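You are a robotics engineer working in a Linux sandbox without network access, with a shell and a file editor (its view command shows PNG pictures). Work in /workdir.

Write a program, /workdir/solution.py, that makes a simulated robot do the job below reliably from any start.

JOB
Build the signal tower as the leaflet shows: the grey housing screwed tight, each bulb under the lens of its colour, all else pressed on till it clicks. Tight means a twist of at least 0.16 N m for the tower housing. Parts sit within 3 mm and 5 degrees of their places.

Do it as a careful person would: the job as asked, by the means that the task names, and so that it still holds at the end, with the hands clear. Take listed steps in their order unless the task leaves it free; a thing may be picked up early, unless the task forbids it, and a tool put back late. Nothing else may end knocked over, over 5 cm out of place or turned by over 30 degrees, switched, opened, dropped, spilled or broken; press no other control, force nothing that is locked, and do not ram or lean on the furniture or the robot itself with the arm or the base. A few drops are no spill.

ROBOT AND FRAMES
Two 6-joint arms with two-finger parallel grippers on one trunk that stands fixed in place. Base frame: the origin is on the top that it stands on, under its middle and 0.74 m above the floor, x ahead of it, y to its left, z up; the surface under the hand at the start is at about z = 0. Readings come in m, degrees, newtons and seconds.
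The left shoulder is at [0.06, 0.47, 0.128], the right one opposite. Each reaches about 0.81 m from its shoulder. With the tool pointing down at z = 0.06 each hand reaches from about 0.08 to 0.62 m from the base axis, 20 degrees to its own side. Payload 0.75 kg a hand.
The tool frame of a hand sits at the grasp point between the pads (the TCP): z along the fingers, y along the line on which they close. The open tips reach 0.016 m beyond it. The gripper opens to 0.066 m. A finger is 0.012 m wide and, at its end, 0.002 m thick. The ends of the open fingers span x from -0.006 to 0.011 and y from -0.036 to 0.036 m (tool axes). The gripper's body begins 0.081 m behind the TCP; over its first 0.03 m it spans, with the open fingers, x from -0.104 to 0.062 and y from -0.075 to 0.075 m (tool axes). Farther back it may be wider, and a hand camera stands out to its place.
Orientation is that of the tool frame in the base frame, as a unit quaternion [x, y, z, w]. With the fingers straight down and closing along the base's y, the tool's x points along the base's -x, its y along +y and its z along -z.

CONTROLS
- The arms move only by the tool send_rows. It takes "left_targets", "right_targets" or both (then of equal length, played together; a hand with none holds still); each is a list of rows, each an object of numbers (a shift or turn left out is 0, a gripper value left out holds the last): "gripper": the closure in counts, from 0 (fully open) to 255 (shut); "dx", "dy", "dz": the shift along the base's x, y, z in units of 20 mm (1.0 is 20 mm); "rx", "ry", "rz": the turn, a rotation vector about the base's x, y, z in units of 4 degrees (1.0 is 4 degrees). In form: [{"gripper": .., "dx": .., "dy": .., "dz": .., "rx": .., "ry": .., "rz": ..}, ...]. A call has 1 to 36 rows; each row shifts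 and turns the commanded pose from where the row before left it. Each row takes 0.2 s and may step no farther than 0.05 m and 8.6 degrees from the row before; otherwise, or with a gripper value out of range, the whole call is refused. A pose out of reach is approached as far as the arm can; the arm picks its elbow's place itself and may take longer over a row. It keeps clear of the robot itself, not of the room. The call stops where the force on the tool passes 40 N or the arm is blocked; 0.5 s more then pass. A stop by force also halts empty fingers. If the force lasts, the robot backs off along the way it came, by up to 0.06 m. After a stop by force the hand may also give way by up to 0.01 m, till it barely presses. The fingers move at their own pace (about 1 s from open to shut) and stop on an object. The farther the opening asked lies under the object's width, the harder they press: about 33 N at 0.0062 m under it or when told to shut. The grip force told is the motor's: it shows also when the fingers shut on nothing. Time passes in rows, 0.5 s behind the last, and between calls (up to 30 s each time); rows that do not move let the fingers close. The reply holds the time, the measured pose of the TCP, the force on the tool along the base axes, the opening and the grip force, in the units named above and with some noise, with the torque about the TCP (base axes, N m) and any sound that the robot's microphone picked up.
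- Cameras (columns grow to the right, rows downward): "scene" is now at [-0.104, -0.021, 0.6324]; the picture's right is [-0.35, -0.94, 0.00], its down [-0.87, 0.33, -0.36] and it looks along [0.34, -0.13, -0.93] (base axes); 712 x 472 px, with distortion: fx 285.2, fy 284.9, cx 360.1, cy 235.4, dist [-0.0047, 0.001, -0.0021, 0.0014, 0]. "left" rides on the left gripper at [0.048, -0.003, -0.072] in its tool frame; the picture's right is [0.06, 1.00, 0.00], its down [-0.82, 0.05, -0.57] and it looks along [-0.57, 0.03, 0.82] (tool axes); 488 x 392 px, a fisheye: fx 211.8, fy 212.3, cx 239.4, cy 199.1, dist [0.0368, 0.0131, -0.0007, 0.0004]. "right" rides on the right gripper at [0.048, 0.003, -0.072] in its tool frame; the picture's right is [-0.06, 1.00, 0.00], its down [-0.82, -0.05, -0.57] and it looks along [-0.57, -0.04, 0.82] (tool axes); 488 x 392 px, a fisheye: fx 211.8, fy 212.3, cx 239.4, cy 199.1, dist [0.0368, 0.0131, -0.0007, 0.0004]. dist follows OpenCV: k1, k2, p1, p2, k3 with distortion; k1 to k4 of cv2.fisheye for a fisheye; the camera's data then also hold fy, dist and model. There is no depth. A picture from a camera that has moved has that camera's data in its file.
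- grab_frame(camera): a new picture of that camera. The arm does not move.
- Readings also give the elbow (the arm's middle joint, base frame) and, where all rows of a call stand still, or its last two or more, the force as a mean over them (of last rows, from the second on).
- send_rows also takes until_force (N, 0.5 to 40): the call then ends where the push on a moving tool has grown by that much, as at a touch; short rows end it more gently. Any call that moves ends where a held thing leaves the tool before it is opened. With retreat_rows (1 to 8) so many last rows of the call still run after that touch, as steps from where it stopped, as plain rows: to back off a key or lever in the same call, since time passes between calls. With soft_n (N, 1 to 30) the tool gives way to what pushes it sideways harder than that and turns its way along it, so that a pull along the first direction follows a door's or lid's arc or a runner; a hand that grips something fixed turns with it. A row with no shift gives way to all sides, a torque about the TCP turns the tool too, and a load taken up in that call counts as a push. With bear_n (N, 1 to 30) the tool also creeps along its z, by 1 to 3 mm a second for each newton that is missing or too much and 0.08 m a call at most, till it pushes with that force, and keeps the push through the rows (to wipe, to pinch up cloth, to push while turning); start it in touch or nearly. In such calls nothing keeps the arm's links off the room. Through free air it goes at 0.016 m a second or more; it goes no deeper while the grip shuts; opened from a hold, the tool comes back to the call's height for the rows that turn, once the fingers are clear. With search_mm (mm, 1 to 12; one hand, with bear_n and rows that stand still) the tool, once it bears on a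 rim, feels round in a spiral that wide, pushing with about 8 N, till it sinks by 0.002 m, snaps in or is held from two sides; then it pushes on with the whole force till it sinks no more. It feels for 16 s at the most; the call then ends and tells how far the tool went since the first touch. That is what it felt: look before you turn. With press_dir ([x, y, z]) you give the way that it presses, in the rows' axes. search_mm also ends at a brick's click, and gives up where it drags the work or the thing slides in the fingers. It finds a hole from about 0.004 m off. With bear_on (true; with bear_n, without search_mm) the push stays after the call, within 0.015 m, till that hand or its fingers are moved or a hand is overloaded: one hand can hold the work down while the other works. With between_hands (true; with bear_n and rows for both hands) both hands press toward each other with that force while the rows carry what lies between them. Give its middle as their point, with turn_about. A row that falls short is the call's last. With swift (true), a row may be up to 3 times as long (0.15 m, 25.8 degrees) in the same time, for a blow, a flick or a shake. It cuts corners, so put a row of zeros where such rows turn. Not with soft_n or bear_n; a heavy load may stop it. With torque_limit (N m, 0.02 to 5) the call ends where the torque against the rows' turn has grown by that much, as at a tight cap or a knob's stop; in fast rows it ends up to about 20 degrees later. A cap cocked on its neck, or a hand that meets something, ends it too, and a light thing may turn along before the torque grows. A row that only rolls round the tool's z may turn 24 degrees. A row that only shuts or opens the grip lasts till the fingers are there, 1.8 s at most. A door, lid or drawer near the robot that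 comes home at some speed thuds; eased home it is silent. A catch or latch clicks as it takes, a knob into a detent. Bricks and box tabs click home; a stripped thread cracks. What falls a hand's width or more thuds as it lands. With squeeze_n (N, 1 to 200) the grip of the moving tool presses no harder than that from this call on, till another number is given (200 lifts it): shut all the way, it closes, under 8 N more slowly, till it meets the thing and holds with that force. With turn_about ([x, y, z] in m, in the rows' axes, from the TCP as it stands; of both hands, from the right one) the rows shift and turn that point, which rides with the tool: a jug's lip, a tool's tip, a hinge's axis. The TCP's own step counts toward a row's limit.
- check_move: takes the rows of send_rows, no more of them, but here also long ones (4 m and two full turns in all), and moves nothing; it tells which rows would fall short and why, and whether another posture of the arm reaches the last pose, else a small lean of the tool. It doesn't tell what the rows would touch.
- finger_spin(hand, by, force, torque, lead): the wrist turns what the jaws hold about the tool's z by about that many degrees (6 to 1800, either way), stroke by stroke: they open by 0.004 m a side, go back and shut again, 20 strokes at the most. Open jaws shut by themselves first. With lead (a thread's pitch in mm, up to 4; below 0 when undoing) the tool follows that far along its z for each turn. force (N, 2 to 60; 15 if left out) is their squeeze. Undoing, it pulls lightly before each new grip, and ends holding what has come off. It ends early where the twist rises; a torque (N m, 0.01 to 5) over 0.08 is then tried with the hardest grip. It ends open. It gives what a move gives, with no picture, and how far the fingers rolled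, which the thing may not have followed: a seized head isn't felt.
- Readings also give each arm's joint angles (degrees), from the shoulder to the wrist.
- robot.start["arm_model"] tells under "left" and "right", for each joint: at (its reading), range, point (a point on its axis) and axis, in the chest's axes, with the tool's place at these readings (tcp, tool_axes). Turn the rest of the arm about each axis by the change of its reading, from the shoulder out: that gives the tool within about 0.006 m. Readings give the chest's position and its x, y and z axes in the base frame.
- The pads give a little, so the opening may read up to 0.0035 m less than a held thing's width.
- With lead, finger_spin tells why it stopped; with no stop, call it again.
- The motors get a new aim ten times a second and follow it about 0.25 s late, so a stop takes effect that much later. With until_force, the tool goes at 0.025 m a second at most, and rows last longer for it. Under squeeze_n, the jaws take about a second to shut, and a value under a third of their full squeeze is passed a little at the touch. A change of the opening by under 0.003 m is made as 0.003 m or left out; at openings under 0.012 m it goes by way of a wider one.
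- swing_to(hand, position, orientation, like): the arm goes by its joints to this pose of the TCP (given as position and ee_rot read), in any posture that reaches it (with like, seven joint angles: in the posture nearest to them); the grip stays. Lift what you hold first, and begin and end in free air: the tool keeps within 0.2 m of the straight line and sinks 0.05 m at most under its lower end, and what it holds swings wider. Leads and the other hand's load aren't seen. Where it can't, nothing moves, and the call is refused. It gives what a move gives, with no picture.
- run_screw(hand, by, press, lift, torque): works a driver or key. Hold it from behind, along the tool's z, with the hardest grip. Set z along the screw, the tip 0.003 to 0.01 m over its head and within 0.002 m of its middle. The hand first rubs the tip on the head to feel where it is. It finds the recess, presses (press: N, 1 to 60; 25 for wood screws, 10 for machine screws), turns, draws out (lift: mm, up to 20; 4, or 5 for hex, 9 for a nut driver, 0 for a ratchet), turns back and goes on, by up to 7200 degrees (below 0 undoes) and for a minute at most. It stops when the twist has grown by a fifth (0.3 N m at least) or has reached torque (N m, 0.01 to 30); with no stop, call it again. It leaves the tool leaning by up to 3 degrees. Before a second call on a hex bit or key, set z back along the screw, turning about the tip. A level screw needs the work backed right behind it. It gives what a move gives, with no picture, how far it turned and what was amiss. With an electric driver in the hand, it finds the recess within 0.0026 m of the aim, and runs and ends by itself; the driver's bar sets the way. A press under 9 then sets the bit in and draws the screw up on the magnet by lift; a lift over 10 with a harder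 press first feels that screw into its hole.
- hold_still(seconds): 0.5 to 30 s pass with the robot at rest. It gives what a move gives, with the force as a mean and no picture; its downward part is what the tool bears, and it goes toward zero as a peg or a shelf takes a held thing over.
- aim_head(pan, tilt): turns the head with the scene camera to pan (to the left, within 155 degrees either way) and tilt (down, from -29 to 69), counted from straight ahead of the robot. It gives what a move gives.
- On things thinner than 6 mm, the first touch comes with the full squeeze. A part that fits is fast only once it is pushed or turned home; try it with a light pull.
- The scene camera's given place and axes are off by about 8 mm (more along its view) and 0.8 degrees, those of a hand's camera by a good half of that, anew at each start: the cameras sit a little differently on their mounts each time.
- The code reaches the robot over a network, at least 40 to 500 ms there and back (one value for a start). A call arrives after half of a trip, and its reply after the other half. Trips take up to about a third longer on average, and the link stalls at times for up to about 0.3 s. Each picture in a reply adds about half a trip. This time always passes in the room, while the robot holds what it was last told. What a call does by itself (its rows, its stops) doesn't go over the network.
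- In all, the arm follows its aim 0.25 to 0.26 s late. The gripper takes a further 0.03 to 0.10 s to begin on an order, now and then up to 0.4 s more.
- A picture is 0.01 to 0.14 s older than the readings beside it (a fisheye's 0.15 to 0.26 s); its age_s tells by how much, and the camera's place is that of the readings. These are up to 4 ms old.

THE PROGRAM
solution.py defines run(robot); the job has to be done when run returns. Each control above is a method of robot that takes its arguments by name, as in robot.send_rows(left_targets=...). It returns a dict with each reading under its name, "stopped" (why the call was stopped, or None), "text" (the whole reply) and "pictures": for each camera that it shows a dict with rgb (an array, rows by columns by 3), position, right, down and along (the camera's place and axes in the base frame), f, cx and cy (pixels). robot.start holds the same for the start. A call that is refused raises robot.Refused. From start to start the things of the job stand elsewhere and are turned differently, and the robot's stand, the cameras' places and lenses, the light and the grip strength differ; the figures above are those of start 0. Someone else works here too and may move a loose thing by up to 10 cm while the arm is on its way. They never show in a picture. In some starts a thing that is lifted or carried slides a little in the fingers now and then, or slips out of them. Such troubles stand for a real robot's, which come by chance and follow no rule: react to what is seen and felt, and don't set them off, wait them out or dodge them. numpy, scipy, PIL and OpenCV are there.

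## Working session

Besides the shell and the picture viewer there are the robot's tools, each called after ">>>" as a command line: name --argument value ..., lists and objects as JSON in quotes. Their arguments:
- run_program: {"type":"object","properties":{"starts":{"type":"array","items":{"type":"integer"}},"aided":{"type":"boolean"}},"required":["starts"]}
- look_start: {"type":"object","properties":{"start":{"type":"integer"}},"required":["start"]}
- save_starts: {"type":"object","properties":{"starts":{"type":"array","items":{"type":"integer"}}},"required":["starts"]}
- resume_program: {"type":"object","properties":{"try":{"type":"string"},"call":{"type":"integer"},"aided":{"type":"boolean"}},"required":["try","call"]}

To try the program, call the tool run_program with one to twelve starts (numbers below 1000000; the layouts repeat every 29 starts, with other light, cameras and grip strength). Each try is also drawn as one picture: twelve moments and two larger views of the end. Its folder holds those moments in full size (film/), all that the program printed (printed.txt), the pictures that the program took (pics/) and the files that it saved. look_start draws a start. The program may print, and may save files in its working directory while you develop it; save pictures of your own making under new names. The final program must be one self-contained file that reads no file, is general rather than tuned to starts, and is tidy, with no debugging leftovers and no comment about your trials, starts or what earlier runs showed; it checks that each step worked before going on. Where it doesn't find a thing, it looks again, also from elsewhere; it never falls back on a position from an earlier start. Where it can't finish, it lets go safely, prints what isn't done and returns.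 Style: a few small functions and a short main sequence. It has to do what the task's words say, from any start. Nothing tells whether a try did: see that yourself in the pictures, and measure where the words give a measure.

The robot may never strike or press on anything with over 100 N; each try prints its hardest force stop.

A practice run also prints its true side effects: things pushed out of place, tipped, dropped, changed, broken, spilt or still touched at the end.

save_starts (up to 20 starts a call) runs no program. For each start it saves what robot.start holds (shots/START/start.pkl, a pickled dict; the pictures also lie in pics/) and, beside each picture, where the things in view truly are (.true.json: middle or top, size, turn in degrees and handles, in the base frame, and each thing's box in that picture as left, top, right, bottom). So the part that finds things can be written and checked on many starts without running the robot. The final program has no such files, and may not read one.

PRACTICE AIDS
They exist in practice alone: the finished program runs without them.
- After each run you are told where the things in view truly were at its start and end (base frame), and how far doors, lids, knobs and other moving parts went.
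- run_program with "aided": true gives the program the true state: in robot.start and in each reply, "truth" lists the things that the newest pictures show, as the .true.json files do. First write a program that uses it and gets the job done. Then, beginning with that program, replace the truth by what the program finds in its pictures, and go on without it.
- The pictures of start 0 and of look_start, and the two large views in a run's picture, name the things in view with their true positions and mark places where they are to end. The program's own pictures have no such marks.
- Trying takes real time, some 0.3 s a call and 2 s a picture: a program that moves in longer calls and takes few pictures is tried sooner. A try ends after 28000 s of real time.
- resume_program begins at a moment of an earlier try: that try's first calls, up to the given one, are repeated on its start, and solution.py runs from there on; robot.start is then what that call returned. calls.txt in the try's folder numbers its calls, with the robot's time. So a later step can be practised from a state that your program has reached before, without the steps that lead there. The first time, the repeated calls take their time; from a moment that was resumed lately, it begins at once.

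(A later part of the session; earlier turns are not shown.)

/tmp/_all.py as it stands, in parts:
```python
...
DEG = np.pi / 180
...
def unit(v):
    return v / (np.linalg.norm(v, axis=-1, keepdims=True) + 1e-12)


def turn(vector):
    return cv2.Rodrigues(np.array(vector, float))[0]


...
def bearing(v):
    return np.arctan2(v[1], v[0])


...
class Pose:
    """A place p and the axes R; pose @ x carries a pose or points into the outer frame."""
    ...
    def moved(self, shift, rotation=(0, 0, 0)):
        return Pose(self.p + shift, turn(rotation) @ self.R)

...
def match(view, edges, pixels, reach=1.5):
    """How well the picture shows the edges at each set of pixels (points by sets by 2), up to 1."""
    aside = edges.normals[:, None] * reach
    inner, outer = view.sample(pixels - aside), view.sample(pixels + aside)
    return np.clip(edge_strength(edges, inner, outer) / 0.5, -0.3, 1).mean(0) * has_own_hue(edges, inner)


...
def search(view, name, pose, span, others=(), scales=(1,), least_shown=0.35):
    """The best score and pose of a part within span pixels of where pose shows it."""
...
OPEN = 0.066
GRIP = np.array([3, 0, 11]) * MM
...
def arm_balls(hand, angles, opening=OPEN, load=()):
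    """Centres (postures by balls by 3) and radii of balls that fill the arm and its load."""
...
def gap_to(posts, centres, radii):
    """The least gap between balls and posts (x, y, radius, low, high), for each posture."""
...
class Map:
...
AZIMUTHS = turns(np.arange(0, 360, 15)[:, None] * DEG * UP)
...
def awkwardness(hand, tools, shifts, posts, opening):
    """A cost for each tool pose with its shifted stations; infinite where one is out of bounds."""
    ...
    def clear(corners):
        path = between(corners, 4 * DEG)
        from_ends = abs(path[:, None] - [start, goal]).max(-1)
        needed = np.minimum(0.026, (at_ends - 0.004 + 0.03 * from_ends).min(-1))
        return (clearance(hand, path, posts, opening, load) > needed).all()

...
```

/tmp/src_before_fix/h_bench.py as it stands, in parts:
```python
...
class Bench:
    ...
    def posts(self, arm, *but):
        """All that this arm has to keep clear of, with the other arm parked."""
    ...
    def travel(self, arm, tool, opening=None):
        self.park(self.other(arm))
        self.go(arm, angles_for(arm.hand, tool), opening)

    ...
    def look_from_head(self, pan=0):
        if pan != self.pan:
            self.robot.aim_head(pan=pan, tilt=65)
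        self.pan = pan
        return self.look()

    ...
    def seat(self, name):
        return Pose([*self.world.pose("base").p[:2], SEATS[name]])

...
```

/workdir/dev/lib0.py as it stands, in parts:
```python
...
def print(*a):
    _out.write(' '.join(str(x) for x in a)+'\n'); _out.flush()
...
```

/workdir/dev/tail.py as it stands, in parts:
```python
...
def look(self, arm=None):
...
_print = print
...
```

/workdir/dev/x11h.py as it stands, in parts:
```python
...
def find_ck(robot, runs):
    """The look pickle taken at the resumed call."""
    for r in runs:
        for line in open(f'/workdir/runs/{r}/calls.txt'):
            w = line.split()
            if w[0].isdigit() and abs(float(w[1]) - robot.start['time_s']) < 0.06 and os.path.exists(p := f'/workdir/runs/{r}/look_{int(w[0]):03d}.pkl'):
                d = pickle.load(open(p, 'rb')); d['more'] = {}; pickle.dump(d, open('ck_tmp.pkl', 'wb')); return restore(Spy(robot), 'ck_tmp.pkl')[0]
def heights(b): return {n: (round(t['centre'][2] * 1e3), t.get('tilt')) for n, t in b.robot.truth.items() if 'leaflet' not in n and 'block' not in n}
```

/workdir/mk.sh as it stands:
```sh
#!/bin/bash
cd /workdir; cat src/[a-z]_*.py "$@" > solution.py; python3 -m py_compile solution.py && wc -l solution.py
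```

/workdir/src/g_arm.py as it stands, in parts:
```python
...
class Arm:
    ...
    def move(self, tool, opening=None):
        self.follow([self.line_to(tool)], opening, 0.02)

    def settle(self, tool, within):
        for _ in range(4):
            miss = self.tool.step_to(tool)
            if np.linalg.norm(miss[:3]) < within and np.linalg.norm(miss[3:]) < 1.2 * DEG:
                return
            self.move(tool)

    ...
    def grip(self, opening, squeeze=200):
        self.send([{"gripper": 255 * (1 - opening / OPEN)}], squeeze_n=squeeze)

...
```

```bash
cd /workdir; cat dev/tail.py dev/x11.py dev/x11h.py dev/s.sh dev/o.sh dev/snaps.py; cat src/c_kinematics.py
```

```text
# ================================================================ DEV TAIL
import pickle, os, time, sys, traceback
np.set_printoptions(precision=1, suppress=True, linewidth=200)
_out = None
def say(*a):
    global _out
    _out = _out or open('out.txt', 'w')
    print(*a, file=_out, flush=True)
def tname(n): return 'tower ' + n if n in ('housing', 'buzzer', 'cover') else n
def freeze(o):
    if isinstance(o, Pose): return ('__P', o.p.copy(), o.R.copy())
    if isinstance(o, Leaflet): return ('__L', *o)
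    if isinstance(o, Plan): return ('__N', *map(freeze, o))
    if isinstance(o, dict): return {k: freeze(v) for k, v in o.items() if k not in ('robot', 'view', 'world', 'arms', 'pictures')}
    if isinstance(o, np.ndarray): return o.copy()
    if isinstance(o, list): return [freeze(x) for x in o]
    if type(o) is tuple: return ('__T', *map(freeze, o))
    return o
def thaw(o):
    if isinstance(o, tuple) and o and isinstance(o[0], str):
        if o[0] == '__P': return Pose(*o[1:])
        if o[0] == '__T': return tuple(map(thaw, o[1:]))
        if o[0] == '__L': return Leaflet(*o[1:])
        if o[0] == '__N': return Plan(*map(thaw, o[1:]))
    if isinstance(o, dict): return {k: thaw(v) for k, v in o.items()}
    if isinstance(o, list): return [thaw(x) for x in o]
    return o
class Spy:
    def __init__(s, robot):
        s.r, s.start, s.Refused, s.n, s.t, s.truth = robot, robot.start, robot.Refused, 0, 0, {}
    def __getattr__(s, name):
        def call(**kw):
            r = getattr(s.r, name)(**kw); s.n += 1; s.t = r.get('time_s', s.t); s.last = r
            if r.get('truth'):
                tr = r['truth']; tr = tr['things'] if isinstance(tr, dict) else tr
                s.truth = {t['name']: t for t in tr}
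            extra = [l[:90] for l in r['text'].splitlines() if any(w in l.lower() for w in ('sound', 'click', 'thud', 'crack', 'heard', 'micro', 'felt', 'search', 'first touch'))]
            if name == 'send_rows':
                h = 'left' if 'left_targets' in kw else 'right'
                opt = {k: v for k, v in kw.items() if 'targets' not in k and v != 200}
                say(f"  #{s.n} t{s.t:.0f} {h[0]} {len(kw[h + '_targets'])}r {sys._getframe(3).f_code.co_name}<{sys._getframe(5).f_code.co_name}", opt or '', 'F', np.array(r[h + '_wrist_force']), 'Tz %.2f' % r[h + '_torque'][2], 'w %.1f' % (r[h + '_gripper_width'] * 1e3), (r['stopped'] or '')[:110], *extra)
            elif extra: say('  #', s.n, name, *extra)
            return r
        return call
def state_of(b):
    return dict(bench=freeze(vars(b)), world=freeze(vars(b.world)), arms={h: freeze(vars(a)) for h, a in b.arms.items()}, n=b.robot.n)
def checkpoint(b, tag, **more):
    pickle.dump(dict(state_of(b), more=freeze(more)), open(f'ck_{tag}.pkl'.replace(' ', '_'), 'wb'))
    say(f'== checkpoint {tag} call {b.robot.n} t {b.robot.t:.0f} real {time.time() - _t0:.0f}')
def restore(robot, path):
    d = thaw(pickle.load(open(path, 'rb')))
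    b = Bench.__new__(Bench); vars(b).update(d['bench']); b.robot = robot; robot.n = d['n']
    b.world = Map.__new__(Map); vars(b.world).update(d['world']); b.arms = {}
    for h, v in d['arms'].items():
        a = b.arms[h] = Arm.__new__(Arm); vars(a).update(v); a.robot, a.world = robot, b.world
    for a in b.arms.values(): a.heard = []
    return b, d['more']
_look = Bench.look
def look(self, arm=None):
    before = state_of(self); c0 = time.process_time()
    seen = _look(self, arm); w = self.world; cam = arm.hand if arm else 'scene'
    pickle.dump(dict(before, camera=cam, picture=self.robot.last['pictures'][cam], after=freeze(vars(w)), truth=self.robot.truth), open(f'look_{self.robot.n:03d}.pkl', 'wb'))
    def short(n): return ''.join(x[0] for x in n.split()) if ' ' in n else n[:3]
    def err(n):
        t = self.robot.truth.get(tname(n))
        if not t or n not in w.holder or not (w.holder[n] or n == FOCUS[0] or n == self.tower[-1]): return ''
        p = w.pose(n); return str((middle_of(n, p) - t['centre']) * 1e3) + 'tilt %.1f/%.1f' % (np.arccos(min(1, p.axis[2])) / DEG, t.get('tilt', -1))
    say(f"  #{self.robot.n} LOOK {cam} {time.process_time() - c0:.1f}s", *(f'{short(n)}:{s:.2f}{err(n)}' for n, s in seen.items()),
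        *(f'| held {short(n)} {(w.local(n) @ (UP * GRIP_HEIGHTS[kind_of(n)])) * 1e3} sl {np.arctan2(w.local(n).axis[0], -w.local(n).axis[2]) / DEG:.1f} y {w.local(n).axis[1] / DEG:.1f} slip {np.linalg.norm(thaw(before)["world"]["rest"][n].p + thaw(before)["world"]["state"][w.slots[n]][:3] - w.local(n).p) * 1e3:.1f}' for n in (self.held_by(arm) if arm else [])))
    return seen
Bench.look = look
MOVES = []
_send = Arm.send
def send(self, rows, **k):
    q0, cmd = self.world.angles[self.hand].copy(), angles_for(self.hand, self.command)
    r = _send(self, rows, **k)
    MOVES.append(dict(n=self.robot.n, who=sys._getframe(1).f_code.co_name, hand=self.hand, q0=q0, cmd=cmd, q=self.world.angles[self.hand].copy(), err=self.world.joint_error(self.hand), F=self.reading('wrist_force'), T=self.reading('torque'), stopped=r, rows=len(rows), w=self.opening, pulse=getattr(self, '_pulse', None)))
    self._pulse = None
    pickle.dump(MOVES, open('moves.pkl', 'wb'))
    return r
Arm.send = send
_along = Arm.aims_along
def aims_along(self, paths, stride):
    aims, way = _along(self, paths, stride); self._pulse = (self.world.reading_for(self.hand, chain(self.hand, aims[-1])[0]), way, self.world.reading_for(self.hand, chain(self.hand, paths[-1][-1])[0]))
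    return aims, way
Arm.aims_along = aims_along
_follow = Arm.follow
def follow(self, paths, *a, **k):
    try: _follow(self, paths, *a, **k)
    finally:
        g = paths[-1][-1]; m = chain(self.hand, g)[0].step_to(self.tool)
        say('      miss', m[:3] * 1e3, 'dq', np.round((self.angles - g) / DEG * 100).astype(int), 'q', np.round(g / DEG).astype(int), 'sync', SYNC.pop() if SYNC else '')
Arm.follow = follow
_plan = Bench.plan
def plan(self, name, failed):
    FOCUS[0] = name; c0 = time.process_time(); p = _plan(self, name, failed)
    say(f'PLAN {name} at', self.world.pose(name).p * 1e3, p.hand, p.slant, 'cost %.1f' % p.cost, p.stage and p.stage.p * 1e3, f'{time.process_time() - c0:.1f}s'); return p
Bench.plan = plan
FOCUS = [None]; _t0 = time.time()
def show_map(b):
    for h in b.arms: say(h, 'joint err', b.world.joint_error(h) / DEG, 'mount', b.world.state[b.world.slots[h]][:3] * 1e3, 'foot', b.world.state[b.world.slots[h + ' foot']] * 1e3, 'flange', b.world.state[b.world.slots[h + ' flange']][:3] * 1e3)
    say('base', b.world.pose('base').p * 1e3, 'leaflet', b.leaflet and b.leaflet.middle * 1e3)

SYNC = []
_learn = Arm.learn_lag
def learn_lag(self, *a):
    c = self.command; _learn(self, *a); d = c.step_to(self.command)
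    if np.linalg.norm(d[:3]) > 0.0007 or np.linalg.norm(d[3:]) > 0.3 * DEG: SYNC.append(np.r_[d[:3] * 1e3, d[3:] / DEG])
Arm.learn_lag = learn_lag
SEATED = [None]
_line_up = line_up
def line_up(bench, name, plan, *a, **k):
    SEATED[0] = bench, name, plan; return _line_up(bench, name, plan, *a, **k)
def where(arm):
    if not SEATED[0] or SEATED[0][1] not in SEATED[0][0].held_by(arm): return str(arm.tool @ GRIP * 1e3)
    b, name, plan = SEATED[0]
    if name not in b.held_by(arm): return ''
    p = b.world.pose(name); return f'{(p.p - b.seat(name).p) * 1e3} tilt {p.axis[:2] / DEG}'
_press, _nudge = Arm.press, Arm.nudge
def press(self, force, depth=0.0):
    if depth > 0 and SEATED[0] and SEATED[0][0].held_by(self): checkpoint(SEATED[0][0], SEATED[0][1] + ' over', plan=SEATED[0][2])
    q = self.angles; r = _press(self, force, depth); say('      at', where(self), 'press', force, 'dq', np.round((self.angles - q) / DEG * 100).astype(int)); return r
def nudge(self, point, target):
    q = self.angles; m = jacobian(self.hand, q, point)[:3, 1]; e = target - point; e = e - m * e[2] / m[2]
    r = _nudge(self, point, target); say('      nudge miss was', -e[:2] * 1e3, 'dq', np.round((self.angles - q) / DEG * 100).astype(int) if r else 'none'); return r
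Arm.press, Arm.nudge = press, nudge
_add = add_part
def add_part(bench, name):
    checkpoint(bench, name); _add(bench, name)
_print = print
def print(*a, **k):
    _print(*a, **k)
    if not k: say('PRINT', *a)
_run = run
def resume(robot, path, name):
    b, more = restore(Spy(robot), path); names = list(SEATS)
    try:
        for n in names[names.index(name):]: add_part(b, n)
        press_on_top(b); check_tower(b); print('built')
    except Trouble as e: print('Stopped', e)
    clear_hands(b)
def run(robot):
    try: _run(Spy(robot))
    except Exception: say(traceback.format_exc()); raise
    say('END real %.0f' % (time.time() - _t0))
import glob
def find_ck(robot, runs):
    """The look pickle taken at the resumed call."""
    for r in runs:
        for line in open(f'/workdir/runs/{r}/calls.txt'):
            w = line.split()
            if w[0].isdigit() and abs(float(w[1]) - robot.start['time_s']) < 0.06 and os.path.exists(p := f'/workdir/runs/{r}/look_{int(w[0]):03d}.pkl'):
                d = pickle.load(open(p, 'rb')); d['more'] = {}; pickle.dump(d, open('ck_tmp.pkl', 'wb')); return restore(Spy(robot), 'ck_tmp.pkl')[0]
def heights(b): return {n: (round(t['centre'][2] * 1e3), t.get('tilt')) for n, t in b.robot.truth.items() if 'leaflet' not in n and 'block' not in n}
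MODE = 'twist'
def run(robot):
    b = find_ck(robot, ['039_start2044', '039_start2049', '040_start2083', '040_start2084', '040_start2086', '040_start2064', '040_start2068']); b.look_from_head(); found = {}
    def note(tag, s=None):
        d = (arm.tool @ GRIP - p0) * 1e3
        row.append('%s(%.1f,%.1f,%.1f)%s%s' % (tag, *d, ''.join(h[0].upper() for h in arm.heard), '!' * bool(s))); arm.heard.clear(); return s
    try:
        seat = b.seat('cover')
        option, arm = min([(options(a.hand, 'cover', seat, b.posts(a, *b.tower), True).get(0, Option(99, 0, 0)), a) for a in b.arms.values()], key=lambda c: c[0].cost)
        b.travel(arm, option.tool.moved(UP * 0.05), OPEN); b.look(arm)
        p0 = option.tool @ GRIP
        for k in range(6):
            row = []; arm.settle(option.tool, 0.001); arm.grip(0, 8); note('grip')
            for _ in range(3): note('roll', arm.roll(8 * DEG)); row.append('%.2f' % twist_of(arm))
            arm.grip(OPEN); note('open'); b.look_from_head(); row.append(str([round(b.robot.truth[n]['yaw']) for n in ('green lens', 'yellow lens', 'red lens', 'tower buzzer', 'tower cover') if n in b.robot.truth])); _print(*row)
        row = []; arm.rise(0.05); note('up'); _print(*row)
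    except Trouble as e: _print('Stopped', e)
import glob
def find_ck(robot, runs):
    """The look pickle taken at the resumed call."""
    for r in runs:
        for line in open(f'/workdir/runs/{r}/calls.txt'):
            w = line.split()
            if w[0].isdigit() and abs(float(w[1]) - robot.start['time_s']) < 0.06 and os.path.exists(p := f'/workdir/runs/{r}/look_{int(w[0]):03d}.pkl'):
                d = pickle.load(open(p, 'rb')); d['more'] = {}; pickle.dump(d, open('ck_tmp.pkl', 'wb')); return restore(Spy(robot), 'ck_tmp.pkl')[0]
def heights(b): return {n: (round(t['centre'][2] * 1e3), t.get('tilt')) for n, t in b.robot.truth.items() if 'leaflet' not in n and 'block' not in n}
#!/bin/bash
/workdir/dev/o.sh $1 | awk '/nudge miss/{sub(/ *nudge miss was /,"");sub(/ dq.*/,"");printf "%s",$0;n=1;next} / at .*press/{if(n){print "";n=0}; sub(/ *at /,"");sub(/ dq.*/,"");gsub(/  +/," ");printf "  %s;",$0;p=1;next} /PLAN|PRINT|heard|END|Error|Traceback|force|block/{if(/heard/&&!/force/){sub(/.*heard/,"HEARD");printf " %s",$0;next}; if(p||n)print "";p=0;n=0;print substr($0,1,170)}'
#!/bin/bash
sed -E 's/stopped in row [0-9]+ \(\w+ hand\): //; s/, .press_dir.: \[0, 0, -1\]//' $(ls -d /workdir/runs/${1}*|tail -1)/out.txt
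import re,glob,sys
for d in sorted(glob.glob('runs/*/out.txt')):
    if int(d[5:8])<int(sys.argv[1]): continue
    L=open(d).read().splitlines(); cur=None; out=[]; prevF=None
    for i,l in enumerate(L):
        m=re.match(r'PLAN (.*) at \[.*\] (\w+) (-?\d+) cost',l)
        if m: cur=(''.join(w[0] for w in m[1].split()) if ' ' in m[1] else m[1][:3])+m[2][0].upper()+m[3]
        if 'press<snaps_in' in l or 'press<_run' in l or 'press<run' in l:
            F=re.search(r'F \[(.*?)\]',l)[1].split(); lev=re.search(r'press (\d+)',L[i+1])
            if 'snap' in l.split('Tz')[1] or 'limit' in l:
                out.append(f"{cur}:{lev and lev[1]}{'s' if 'snap' in l.split('Tz')[1] else ''}{'!' if 'limit' in l else ''}({float(prevF[2]):.0f})")
            prevF=F
        elif 'press<line_up' in l: prevF=re.search(r'F \[(.*?)\]',l)[1].split()
    print(d[5:-8],' '.join(out))


# ---------------------------------------------------------------- the arms' build

SHOULDERS = {"left": np.array([0.06, 0.47, 0.128]), "right": np.array([0.06, -0.47, 0.128])}
JOINT_AXES = np.eye(3)[[2, 1, 1, 0, 1, 0]]
LINKS = np.array([[0, 0, 0], [60, 0, 300], [200, 0, 0], [100, 0, 0], [105, 0, 0], [95, 0, 0]]) * MM
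TOOL_AXES = np.array([[0, 0, 1.0], [0, 1, 0], [-1, 0, 0]])
JOINT_LIMITS = np.array([[-120, -70, 24, -135, 18, -167], [120, 66, 150, 135, 119, 167]]) * DEG
OPEN = 0.066
GRIP = np.array([3, 0, 11]) * MM

# Balls (x, y, z, radius; tool axes) that fill one finger, with y from its pad, and half the hand.
FINGER_BALLS = np.array([[3, 1, 11, 4], [2, 3, 0, 7], [0, 7, -14, 11], [0, 11, -31, 15],
                         [0, 16, -52, 21], [18, 20, -70, 17], [-18, 20, -70, 17]]) * MM
HAND_BALLS = np.array([[0, 52, -92, 23], [0, 20, -100, 30], [48, 0, -78, 16], [40, 0, -100, 22],
                       [-50, 0, -105, 22], [-83, 6, -103, 22], [0, 12, -135, 33],
                       [0, 0, -170, 36], [0, 0, -205, 42]]) * MM


def turns(vectors):
    flat = Rotation.from_rotvec(np.reshape(vectors, (-1, 3))).as_matrix()
    return flat.reshape(np.shape(vectors) + (3,))


def chain(hand, angles):
    """The tool's pose and each joint's axis and place, for one set of angles or for many."""
    steps = turns((angles - [0, 0, np.pi / 2, 0, 0, 0])[..., None] * JOINT_AXES)
    R, p = np.eye(3), SHOULDERS[hand] + 0 * angles[..., :3]
    axes, places = [], []
    for joint in range(6):
        R = R @ steps[..., joint, :, :]
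        axes.append(R @ JOINT_AXES[joint])
        places.append(p)
        p = p + R @ LINKS[joint]
    return Pose(p, R @ TOOL_AXES), np.stack(axes, -2), np.stack(places, -2)


def angles_for(hand, tool):
    """The joint angles for one tool pose or for many; out of reach, the arm is stretched."""
    x, y, z = np.moveaxis(tool.p - 0.2 * tool.R[..., 2] - SHOULDERS[hand], -1, 0)
    upper, fore, crank = np.hypot(0.06, 0.3), 0.3, np.arctan2(0.06, 0.3)
    bend = np.arccos(np.clip((x * x + y * y + z * z - upper ** 2 - fore ** 2) / (2 * upper * fore), -1, 1))
    waist = np.arctan2(y, x)
    lean = np.arctan2(np.hypot(x, y), z) - np.arctan2(fore * np.sin(bend), upper + fore * np.cos(bend))
    forearm = turns(waist[..., None] * UP) @ turns((lean + bend - np.pi / 2)[..., None] * [0, 1, 0])
    M = np.swapaxes(forearm, -1, -2) @ tool.R @ TOOL_AXES.T
    return np.stack([waist, lean - crank, bend + crank, np.arctan2(M[..., 1, 0], -M[..., 2, 0]),
                     np.arccos(np.clip(M[..., 0, 0], -1, 1)),
                     np.arctan2(M[..., 0, 1], M[..., 0, 2])], -1)


def jacobian(hand, angles, pivot):
    """The shift of pivot and the turn that each joint makes."""
    _, axes, places = chain(hand, angles)
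    return np.c_[np.cross(axes, pivot - places), axes].T


def joint_room(angles):
    return np.minimum(angles - JOINT_LIMITS[0], JOINT_LIMITS[1] - angles).min(-1)


def joint_lag(hand, angles):
    """How far each joint rests short of its aim for its weight, and by friction either way."""
    reach = apart(chain(hand, angles)[2][4], SHOULDERS[hand])
    return (np.array([0, 0.1 - 3.0 * reach, -0.35, 0, 0, 0]) * DEG,
            np.array([0.2, 0.3 + 2.05 * reach, 0.43, 0.25, 0.35, 0.3]) * DEG)


def tool_reading(reply, hand):
    return Pose(reply[hand + "_position"], Rotation.from_quat(reply[hand + "_ee_rot"]).as_matrix())


def arm_balls(hand, angles, opening=OPEN, load=()):
    """Centres (postures by balls by 3) and radii of balls that fill the arm and its load."""
    half = np.vstack([FINGER_BALLS + [0, opening / 2, 0, 0], HAND_BALLS])
    balls = np.vstack([half, half[half[:, 1] > 0] * [1, -1, 1, 1], *load])
    tool, _, places = chain(hand, np.atleast_2d(angles))
    centres = tool.p[:, None] + balls[:, :3] @ np.swapaxes(tool.R, -1, -2)
    forearm = places[:, [2]] + np.linspace(0, 0.8, 5)[:, None] * (places[:, [4]] - places[:, [2]])
    return np.concatenate([centres, forearm], 1), np.r_[balls[:, 3], np.full(5, 0.048)]


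def gap_to(posts, centres, radii):
    """The least gap between balls and posts (x, y, radius, low, high), for each posture."""
    x, y, z = np.moveaxis(centres[..., None].astype(np.float32), -2, 0)
    px, py, radius, low, high = posts.T.astype(np.float32)
    side = np.sqrt((x - px) ** 2 + (y - py) ** 2) - radius
    above = np.maximum(z - high, low - z)
    gap = np.sqrt(np.maximum(side, 0) ** 2 + np.maximum(above, 0) ** 2)
    return (gap.min(-1, initial=1) - radii).min(-1)
```

```bash
cd /workdir; cat src/d_map.py; ls runs | tail -60 | tr '\n' ' '
```

```text
# ---------------------------------------------------------------- where everything is

def twists(pivot, R):
    """Turns a shift and a turn about pivot, given in the axes R, into those about the origin."""
    return np.block([[R, np.cross(pivot, R.T).T], [np.zeros((3, 3)), R]])


def flat_spread(shift, rotation=0.0):
    return [shift, shift, 0, 0, 0, rotation]


def bloom_of(view, name):
    """By how many pixels blur, shade and rounded rims may widen or narrow all edges of a part."""
    return 0.7 if not view.fisheye else 0.5 if name == "cover" else 0.25


class Map:
    """One Kalman filter for the joints' errors, the cameras' mounts and the parts' poses.

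    Each has a slot of six numbers. A held part's pose is kept in the frame of its tool."""

    JOINT_SPREAD = np.array([1.2, 1.2, 1.2, 3, 3, 3]) * DEG
    DRIFT_SPREAD = np.array([0.02, 0.025, 0.025, 0.04, 0.04, 0.04]) * DEG

    def __init__(self, start):
        kinds = ("", " foot", " joints", " drift", " flange")
        names = [*SHAPES, "scene", *(hand + kind for hand in SHOULDERS for kind in kinds)]
        self.slots = {name: slice(6 * k, 6 * k + 6) for k, name in enumerate(names)}
        self.state, self.cover = np.zeros(6 * len(names)), np.zeros((6 * len(names),) * 2)
        self.rest, self.holder, self.angles, self.looked_at = {}, {}, {}, {}
        self.reset("scene", [0.008, 0.008, 0.012] + [DEG] * 3, Pose())
        for hand in SHOULDERS:
            tool = tool_reading(start, hand)
            self.angles[hand] = self.looked_at[hand] = angles_for(hand, tool)
            self.reset(hand, [0.005] * 3 + [0.005] * 3, tool.inv @ camera_pose(start["pictures"][hand]))
            self.reset(hand + " foot", [0.003] * 3 + [0.005, 0.005, 0], Pose(SHOULDERS[hand]))
            self.reset(hand + " flange", [0.0012] * 3 + [0] * 3, Pose())
            self.reset(hand + " joints", self.JOINT_SPREAD)
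            self.reset(hand + " drift", self.DRIFT_SPREAD)

    def reset(self, name, spread, pose=None):
        slot = self.slots[name]
        self.state[slot] = self.cover[slot] = self.cover[:, slot] = 0
        self.rest[name] = pose
        self.loosen(name, spread)

    def loosen(self, name, spread, pivot=None):
        """Allows for shifts, and for turns about the thing's origin or about pivot."""
        moves = np.diag(spread)
        if pivot is not None:
            moves = twists(pivot - self.local(name).p, np.eye(3)) @ moves
        self.cover[self.slots[name], self.slots[name]] += moves @ moves.T

    def put(self, name, pose, spread, holder=None):
        self.reset(name, spread, pose)
        self.holder[name] = holder

    def put_on_base(self, name, height):
        """The part shares the base's place, and what is unsure about it."""
        self.put(name, Pose([*self.pose("base").p[:2], height]), np.zeros(6))
        own, base = (np.arange(2) + self.slots[n].start for n in (name, "base"))
        self.cover[own] = self.cover[base]
        self.cover[:, own] = self.cover[:, base]
        self.loosen(name, [0.001, 0.001, 0.003, DEG, DEG, 0])

    def forget(self, name):
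        self.holder.pop(name, None)

    def local(self, name):
        return self.rest[name].moved(*self.state[self.slots[name]].reshape(2, 3))

    def joint_error(self, hand):
        return self.state[self.slots[hand + " joints"]] + self.state[self.slots[hand + " drift"]]

    def foot(self, hand):
        return self.local(hand + " foot") @ Pose(-SHOULDERS[hand])

    def tool(self, hand):
        wrist = chain(hand, self.angles[hand] + self.joint_error(hand))[0]
        return self.foot(hand) @ wrist @ self.local(hand + " flange")

    def reading_for(self, hand, tool):
        """The joints' readings at which the tool truly has this pose."""
        wrist = self.foot(hand).inv @ tool @ self.local(hand + " flange").inv
        return angles_for(hand, wrist) - self.joint_error(hand)

    def pose(self, name):
        return self.tool(self.holder[name]) @ self.local(name) if self.holder[name] else self.local(name)

    def parts(self, *but):
        return [(name, self.pose(name)) for name in self.holder if name not in but]

    def view(self, camera, picture, opening=OPEN):
        if camera == "scene":
            self.head = camera_pose(picture)
            view = View(camera, picture, self.camera_pose(camera))
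            for hand, angles in self.angles.items():
                centres, radii = arm_balls(hand, angles)
                view.hide_balls(centres[0], radii)
            return view
        self.let_drift(camera)
        view = View(camera, picture, self.camera_pose(camera))
        view.hide_fingers(self.tool(camera), opening)
        return view

    def carrier(self, camera):
        return self.head if camera == "scene" else self.tool(camera)

    def camera_pose(self, camera):
        return self.carrier(camera) @ self.local(camera)

    def let_drift(self, hand):
        """What a picture told about the joints holds the less, the farther they have moved."""
        kept = np.exp(-0.05 - np.linalg.norm(self.angles[hand] - self.looked_at[hand]))
        slot = self.slots[hand + " drift"]
        self.state[slot] *= kept
        self.cover[slot] *= kept
        self.cover[:, slot] *= kept
        self.loosen(hand + " drift", self.DRIFT_SPREAD * np.sqrt(1 - kept ** 2))
        self.looked_at[hand] = self.angles[hand]

    def slopes(self, camera, view, name, edges):
        """Pixels that the edges of a part, or of the fingers, move for each number of the state."""
        moves = sensitivity(view, edges)
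        slopes = np.zeros((len(moves), len(self.state)))
        axes = self.carrier(camera).R
        slopes[:, self.slots[camera]] = -moves @ twists(view.pose.p, axes)
        rides = name == "fingers" or self.holder[name]
        if name != "fingers":
            slopes[:, self.slots[name]] = moves @ twists(self.pose(name).p, axes if rides else np.eye(3))
        if camera != "scene" and not rides:
            slopes[:, self.slots[camera + " foot"]] = -moves @ twists(SHOULDERS[camera], np.eye(3))
            slopes[:, self.slots[camera + " flange"]] = -moves @ twists(self.tool(camera).p, axes)
            by_joint = jacobian(camera, self.angles[camera] + self.joint_error(camera), np.zeros(3))
            for kind in (" joints", " drift"):
                slopes[:, self.slots[camera + kind]] = -moves @ by_joint
        return slopes

    def correct(self, state, cover, slopes, offsets, weights):
        """Joins an earlier state with offsets measured from the present one."""
        weighted = slopes.T * weights
        self.cover = np.linalg.solve(np.eye(len(state)) + cover @ weighted @ slopes, cover)
        self.cover = (self.cover + self.cover.T) / 2
        self.state = state + self.cover @ weighted @ (offsets + slopes @ (self.state - state))

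    def lock_on(self, camera, view, name):
        """Looks for a part as far as it may be off, and moves the state to what is found."""
        pose, others = self.pose(name), self.parts(name)
        middle = np.tile(middle_of(name, pose), (2, 1))
        pixels = view.project(middle)
        slopes = self.slopes(camera, view, name, Edges(middle, pixels, np.eye(2)))
        span = min(60, 3 * np.sqrt(np.diag(slopes @ self.cover @ slopes.T).max()) + 2)
        score, pose = search(view, name, pose, span, others, (0.93, 1, 1.07) if span > 15 else (1,))
        if span > 8 and score > 0.3:
            score, pose = search(view, name, pose, 4, others, (0.96, 1, 1.04))
        if score < 0.5:
            return False
        offsets = view.project(middle_of(name, pose)) - pixels[0]
        self.correct(self.state, self.cover, slopes, offsets, np.full(2, 0.5))
        view.pose = self.camera_pose(camera)
        return True

    def edges_of(self, camera, view, name):
        if name == "fingers":
            return finger_outline(view, self.tool(camera), OPEN)
        if self.holder[name]:
            return outline(view, name, self.pose(name), spacing=3, held=True)[0]
        return outline(view, name, self.pose(name), self.parts(name), 4 if view.fisheye else 2)[0]

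    def fit(self, camera, view, names, state, cover):
        """Fits the edges of the named things; gives how well each then matches."""
        trust = 25 if view.fisheye else 8
        for reach in (4, 3, 2, 2):
            slopes, offsets, weights, scores = [], [], [], {}
            for name in names:
                edges = self.edges_of(camera, view, name)
                if len(edges.points) < 5:
                    scores[name] = 0
                    continue
                offset, clear = measure(view, edges, reach)
                weight = trust * clear / (1 + (3 * offset / reach) ** 2) / max(15, len(offset))
                rows = np.c_[self.slopes(camera, view, name, edges), offset]
                if name != "fingers":
                    share = 1 - (1 + bloom_of(view, name) ** 2 * weight.sum()) ** -0.5
                    rows -= share * weight @ rows / (weight.sum() + 1e-9)
                slopes.append(rows[:, :-1])
                offsets.append(rows[:, -1])
                weights.append(weight)
                scores[name] = match(view, edges, edges.pixels[:, None])[0]
            if slopes:
                self.correct(state, cover, np.vstack(slopes), np.hstack(offsets), np.hstack(weights))
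                view.pose = self.camera_pose(camera)
        return scores

    def observe(self, camera, view, fingers=False):
        """Learns from a picture; gives the names of the things that it shows where expected."""
        def rank(name):
            return "lens" not in name, np.linalg.norm(self.pose(name).p - view.pose.p)

        def surplus(name):
            faint = name == "cover" and self.holder[name]
            return scores[name] - (0.3 if faint else 0.5)

        state, cover = self.state.copy(), self.cover.copy()
        names = [name for name in sorted(self.holder, key=rank)
                 if self.holder[name] in (None, camera) and (camera == "scene" or rank(name)[1] < 0.42)]
        names = [name for name in names if self.holder[name] or self.lock_on(camera, view, name)]
        names += ["fingers"] * fingers
        while names:
            scores = self.fit(camera, view, names, state, cover)
            if min(map(surplus, names)) >= 0:
                return scores
            names.remove(min(names, key=surplus))
        self.state, self.cover = state, cover
        view.pose = self.camera_pose(camera)
        return {}

    def follow_slip(self, view, name):
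        """Looks whether a held part has slid or swung between the pads, and goes along with it.

        Of poses that match alike, the one with the least change wins; a slide is mostly downward."""
        tool, held = self.tool(self.holder[name]), self.local(name)
        sight, up = unit((GRIP - tool.inv @ view.pose.p) * [1, 0, 1]), unit(tool.R[2] * [1, 0, 1])
        shifts = grid(np.arange(-40, 41) / 2, np.arange(-14, 15) * 1.5) @ [np.cross(sight, [0, 1, 0]), sight] * MM
        shifts = shifts[(abs(shifts @ up + 0.005) < 0.015) & (abs(np.cross(shifts, up)[:, 1]) < 0.008)]
        unlikely = 0.9 * np.sqrt(abs(shifts @ up)) + 25 * abs(np.cross(shifts, up)[:, 1])
        best = -np.inf, 0, held
        for swing in np.arange(-24, 24.1, 3) * DEG:
            trial = Pose(GRIP, turn([0, swing, 0])) @ held.moved(-GRIP)
            edges = outline(view, name, tool @ trial, held=True)[0]
            if len(edges.points) > 10:
                pixels = view.project(edges.points[:, None] + shifts @ tool.R.T)
                scores = np.max([match(view, edges, pixels + wider * edges.normals[:, None], 1.2)
                                 for wider in np.array([-1.5, 0, 1.5]) * bloom_of(view, name)], 0)
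                scores -= unlikely + 0.25 * np.sqrt(abs(swing)) + 0.16 * abs(swing)
                k = scores.argmax()
                slip = np.hypot(np.linalg.norm(shifts[k]), 0.02 * swing)
                best = max(best, (scores[k], slip, trial.moved(shifts[k])), key=lambda found: found[0])
        _, slip, pose = best
        self.rest[name], self.state[self.slots[name]] = pose, 0
        self.loosen(name, np.array([1, 0, 1, 0, 25, 0]) * (0.3 * MM + 0.6 * min(slip, 0.004)), GRIP)

    def find_mount(self, hand, picture):
        """Finds where the camera really sits, from the open fingers in its picture."""
        state, cover = self.state.copy(), self.cover.copy()
        view, tool = View(hand, picture, self.camera_pose(hand)), self.tool(hand)
        edges = finger_outline(view, tool, OPEN)
        shifts = grid(*[np.arange(-16, 16.1, 1.6) * MM] * 3)
        scores = match(view, edges, view.project(edges.points[:, None] - shifts @ tool.R.T), 2.5)
        self.state[self.slots[hand]][:3] += shifts[scores.argmax()]
        view.pose = self.camera_pose(hand)
        return self.fit(hand, view, ["fingers"], state, cover)["fingers"]
016_start4 017_start4 018_start4 019_start4 020_start4 021_start4 022_start12 023_start12 024_start31 024_start44 025_start31 026_start8 027_start37 027_start43 027_start73 028_start43 029_start43 030_start43 031_start43 032_start113 032_start206 032_start309 032_start516 039_start2030 039_start2035 039_start2036 039_start2037 039_start2040 039_start2041 039_start2042 039_start2043 039_start2044 039_start2047 039_start2049 039_start2056 040_start2064 040_start2067 040_start2068 040_start2077 040_start2079 040_start2080 040_start2081 040_start2083 040_start2084 040_start2085 040_start2086 040_start2087 041_start2067 042_start2067 043_start2044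 044_start2084 045_start2044 046_start2084 047_start2044 048_start2084 049_start2064 050_start2044 051_start2084 052_start2044 053_start2084 
```

```bash
cd /workdir; cat > dev/ev.py <<'E'
import re,glob,sys
for d in sorted(glob.glob('runs/*/out.txt')):
    if not any(d[5:].startswith(a) for a in sys.argv[1:]): continue
    L=open(d).read().splitlines(); cur=None; out=[]; tally=0; last=None
    for i,l in enumerate(L):
        m=re.match(r'PLAN (.*) at \[.*\] (\w+) (-?\d+) cost',l)
        if m: cur=(''.join(w[0] for w in m[1].split()) if ' ' in m[1] else m[1][:3])+m[2][0].upper()+m[3]
        if 'heard' in l and l.startswith('  #'):
            ev=re.findall('snap|pop',l.split('heard',1)[1])
            if not ev: continue
            tally+=ev.count('snap')-ev.count('pop')
            w=re.search(r'\dr (\w+)<(\w+)',l); who=w[1]+'<'+w[2][:7] if w else l.split()[2]
            lev=re.search(r'press (\d+)',L[i+1]) if 'press<' in l else None
            who='' if who=='press<snaps_i' else who
            if cur!=last: out.append('| '+cur); last=cur
            out.append(f"{who}{lev[1] if lev else ''}{''.join(e[0].upper() for e in ev)}{'!' if 'limit' in l else ''}")
    print(d[5:-8][-4:],tally,' '.join(out))
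E
python3 dev/ev.py 039 040; grep -h heard runs/039_start2044/out.txt | sed 's/.*heard/heard/' | sort | uniq -c
```

```text
2030 8 | gbL-58 20S | glR30 20S | ybL-52 20S | ylL-15 20S | rbR58 26S | rlR-15 20S | buzL30 20S | covR-30 14SP grip<carry_oS
2035 0 
2036 8 | gbL58 14S | glR45 26S! | ybL58 26S | ylL15 20S | rbL58 20S | rlL-15 20S | buzL0 26SPP 5SS | covL0 20SP 5S
2037 8 | gbL-58 20S | glR-15 20S | ybL-58 26S | ylL15 20S | rbL58 20S | rlL-30 20S | buzL15 26SP 5S | covR30 20S 5P grip<carry_oS press<press_o26P! follow<moveS
2040 8 | gbR45 14S | glR-15 26S | ybR58 14S | ylL-15 20S | rbL58 20S | rlL15 26S! | buzR-30 14S | covR30 14S press<press_o26P follow<moveS
2041 8 | gbL58 14S | glR-15 20S | ybL58 20S | ylL0 20S | rbL58 26S | rlL15 20SP 5S | buzL-15 20SP 5S | covR-30 20S
2042 8 | gbL58 20S | glR-15 26S | ybL-52 20S | ylL0 26S | rbL-52 14S 5P grip<carry_oS | rlL-15 20S | buzL30 20S | covR30 14S
2043 8 | gbR58 5S | glR45 20S | ybL58 20S | ylL-15 20S | rbL58 20S | rlL-15 20S | buzL0 20S | covR-45 20S press<press_o32P! follow<moveS
2044 7 | gbL58 14S | glL-30 20S | ybL-45 20S | ylL0 20S | rbL-52 14S | rlL0 20SP 5S | buzL15 14SP | covR30 14S press<press_o32P! follow<moveS
2047 8 | gbR58 14S | glR-15 14S | ybL-58 14S | ylR-30 26S | rbL-58 14S | rlL-15 26S | buzL0 20SP 5S | covR30 20S
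2049 7 | gbL-58 14S | glR-30 14S | ybL-52 20S | ylL0 26S | rbR-52 26SP grip<carry_oS | rlL-30 20S | buzL15 20S | covL-45 20S press<press_o32PP! follow<moveS
2056 0 
2064 8 | gbL58 20S | glL0 26S | ybL58 14S | ylL-15 26S | rbL-52 20SP 5S | rlL-15 20S | buzL0 26S | covL-30 20S press<press_o32P! follow<moveS
2067 6 | gbL58 26S | glR0 20S | ybL58 14S | ylL30 26S | rbL58 26S | rlR-15 26S | buzL-30 26S 5P
2068 8 | gbR58 14S | glR0 20S | ybR58 14S | ylL15 26S | rbL45 20S | rlR-15 26S | buzR0 26SPP 5SS | covR-15 26S
2077 8 | gbL58 8S | glR45 26S | ybR-52 14S | ylL15 14S | rbL-52 20S | rlL-15 press<line_up0P 8S | buzL0 26SSPP 5SS | covL0 14S
2079 8 | gbL-52 20S | glR15 20S | ybL58 26S | ylL30 20S | rbL52 5S | rlR-15 20SP 5S | buzR-15 20S | covR15 20S
2080 7 | gbL-58 20S | glR0 20S | ybR-58 14S | ylL-15 20S | rbL-52 8P 14S | rlR-15 20S | buzR-15 20S | covR-15 20S
2081 8 | gbL58 20S | glL-30 26S | ybL58 20S | ylL15 20S | rbR-52 26SP follow<moveS 38P! grip<carry_oS | rlL-15 20S | buzL0 26S | covL0 20S
2083 7 | gbL-52 26S | glR30 26S | ybR-52 8S | ylL-15 26S | rbL58 20S | rlL0 20S | buzL0 press<line_up0P 20SP 5S | covL-15 14S
2084 7 | gbR-58 20S | glL0 20S | ybL58 14S | ylL0 20S | rbL58 14S | rlL0 20S | buzL0 20S | covL-30 14S press<press_o26PP press<press_o32S
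2085 8 | gbL-52 20S | glR-30 26S | ybL58 14S | ylL0 26S | rbL-52 26SP grip<carry_oS | rlL-15 20S | buzL15 20S | covR30 8S
2086 7 | gbL-45 20S | glR-15 20S | ybL58 20S | ylL0 20S | rbR58 20S | rlL0 20SP 5S | buzL15 14SP | covR30 14S
2087 8 | gbL-58 20S | glR30 26S | ybR-58 26S | ylL30 26S | rbR58 14S | rlL0 26S | buzL-15 20S | covR-45 14S press<press_o26PP press<press_o32SP! follow<moveSS
      1 heard: pop
      8 heard: snap
      2 heard: snap, pop
```

```bash
cd /workdir; cat > dev/x12.py <<'E'
def side_tools(b, z, slants=(60, 70, 80, 90)):
    out = []
    for arm in b.arms.values():
        for slant in slants:
            R = AZIMUTHS @ turn([0, np.pi - slant * DEG, 0]).T
            R = np.concatenate([R, AZIMUTHS @ turn([0, np.pi + slant * DEG, 0]).T])
            tools = Pose([*b.seat('cover').p[:2], z] - R @ (GRIP * [1, 1, 0.6]), R)
            back = -unit(R[..., 2] * [1, 1, 0]) * 0.06
            cost, ang = awkwardness(arm.hand, tools, [0, back], b.posts(arm, *b.tower), OPEN)
            tower = np.array([[*b.seat('cover').p[:2], 0.025, 0, 0.225]])
            for k in np.flatnonzero(np.isfinite(cost)):
                c, r = arm_balls(arm.hand, ang[k]); g = gap_to(tower, c, r)[0]
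                if g > 0.003: out.append((cost[k], arm, slant if k < 24 else -slant, Pose(tools.p[k], R[k]), back[k], g, bearing(R[k][:, 2])))
    return sorted(out, key=lambda o: o[0])
def run(robot):
    b = find_ck(robot, ['039_start2044', '039_start2049', '040_start2083', '040_start2084', '040_start2086', '040_start2064', '040_start2068']); b.look_from_head()
    _print(heights(b))
    def note(tag, s=None):
        d = (arm.tool @ GRIP - p0) * 1e3
        row.append('%s(%.1f,%.1f,%.1f)%s%s' % (tag, *d, ''.join(h[0].upper() for h in arm.heard), '!' * bool(s))); arm.heard.clear(); return s
    try:
        opts = side_tools(b, 0.102); _print([(round(o[0], 1), o[1].hand[0], o[2], round(o[6] / DEG)) for o in opts][:30])
        first = opts[0]
        second = min(opts, key=lambda o: o[0] + 8 * np.cos(o[6] - first[6]) ** 2)
        for _, arm, slant, tool, back, g, az in (first, second):
            row = [arm.hand, slant, round(az / DEG)]; p0 = tool @ GRIP
            b.travel(arm, tool.moved(back), OPEN); b.look(arm)
            arm.move(tool.moved(back / 2)); b.look(arm)
            tool = Pose([*b.seat('cover').p[:2], 0.102] - tool.R @ (GRIP * [1, 1, 0.6]), tool.R); p0 = tool @ GRIP
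            arm.settle(tool, 0.0006); b.look(arm); note('at')
            arm.grip(0, 8); note('g8'); arm.grip(0); note('g33'); b.look_from_head(); arm.grip(OPEN); note('open')
            arm.move(tool.moved(back)); note('back'); _print(*row)
        b.look_from_head(); _print(heights(b))
    except Trouble as e: _print('Stopped', e, row)
E
./mk.sh dev/tail.py dev/x11h.py dev/x12.py
```

```text
2052 solution.py
```

>>> resume_program --try "039_start2044" --call 344 --aided true

```text
start 2044: the program ran to its end; ended at 604 s after 29 calls; force stops 0; side effects: none; picture: runs/054_start2044/film.png
truly, at the start (base frame, m): tower housing middle [0.355, 0.201, 0.023], turned 133.0 degrees; green bulb middle [0.157, 0.165, 0.008], turned -61.0 degrees; green lens middle [0.306, -0.144, 0.023], turned 50.0 degrees; yellow bulb middle [0.274, 0.255, 0.008], turned -54.0 degrees; yellow lens middle [0.297, 0.087, 0.023], turned -77.0 degrees; red bulb middle [0.364, 0.285, 0.008], turned -61.0 degrees; red lens middle [0.236, -0.005, 0.023], turned 117.0 degrees; tower buzzer middle [0.135, 0.275, 0.016], turned -150.0 degrees; tower cover middle [0.197, -0.287, 0.009], turned 147.0 degrees; signal tower leaflet middle [0.523, 0.01, 0.133], turned -87.0 degrees; bulb block middle [0.244, 0.281, 0.008], turned -101.0 degrees
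truly, at the end (base frame, m): tower housing middle [0.17, 0.1, 0.045], turned -149.0 degrees; green lens middle [0.17, 0.1, 0.085], turned 20.0 degrees; yellow lens middle [0.17, 0.1, 0.125], turned -107.0 degrees; red bulb middle [0.17, 0.1, 0.157], turned 134.0 degrees; red lens middle [0.17, 0.1, 0.165], turned 99.0 degrees; tower buzzer middle [0.17, 0.1, 0.198], turned -68.0 degrees; tower cover middle [0.17, 0.1, 0.217], turned 27.0 degrees; bulb block middle [0.243, 0.281, 0.008], turned -102.0 degrees; signal tower leaflet middle [0.523, 0.01, 0.133], turned -87.0 degrees
{'tower housing': (45, 0), 'green lens': (85, 0), 'yellow lens': (125, 0), 'red lens': (165, 0), 'tower buzzer': (198, 0), 'tower cover': (217, 0)}
[(np.float64(0.2), 'l', 60, -165), (np.float64(0.2), 'l', 60, -150), (np.float64(0.2), 'l', 70, -150), (np.float64(0.2), 'l', 60, -135), (np.float64(0.2), 'l', 60, -120), (np.float64(0.2), 'r', 60, 150), (np.float64(0.2), 'r', 70, 150), (np.float64(0.2), 'r', 60, 135), (np.float64(0.3), 'r', 70, 135), (np.float64(0.3), 'r', 60, 120), (np.float64(0.3), 'r', 70, 120), (np.float64(0.3), 'r', 70, 105), (np.float64(0.3), 'r', -60, 150), (np.float64(0.3), 'r', 60, 105), (np.float64(0.3), 'r', -60, 135), (np.float64(0.3), 'r', -70, 150), (np.float64(0.3), 'r', -60, 120), (np.float64(0.3), 'l', -60, -165), (np.float64(0.3), 'l', -60, -150), (np.float64(0.3), 'l', 70, -135), (np.float64(0.3), 'r', -70, 135), (np.float64(0.3), 'l', -60, -135), (np.float64(0.3), 'l', -70, -150), (np.float64(0.4), 'r', -60, 105), (np.float64(0.4), 'l', -60, -120), (np.float64(0.4), 'r', 80, 135), (np.float64(0.4), 'r', -70, 120), (np.float64(0.4), 'r', -80, 135), (np.float64(0.4), 'l', -70, -135), (np.float64(0.4), 'r', 80, 120)]
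left 60 -165 at(-0.3,0.1,0.4) g8(-0.2,0.3,0.5) g33(-0.3,0.4,0.5) open(-0.3,0.4,0.5) back(58.5,15.3,-0.5)
right 70 105 at(1.1,0.4,-1.0) g8(0.3,-0.0,-1.1) g33(0.3,-0.0,-1.1) open(0.2,-0.0,-1.1) back(14.5,-58.3,-3.2)
{'tower housing': (45, 0), 'green lens': (85, 0), 'yellow lens': (125, 0), 'red bulb': (157, 0), 'red lens': (165, 0), 'tower buzzer': (198, 0), 'tower cover': (217, 0)}
```

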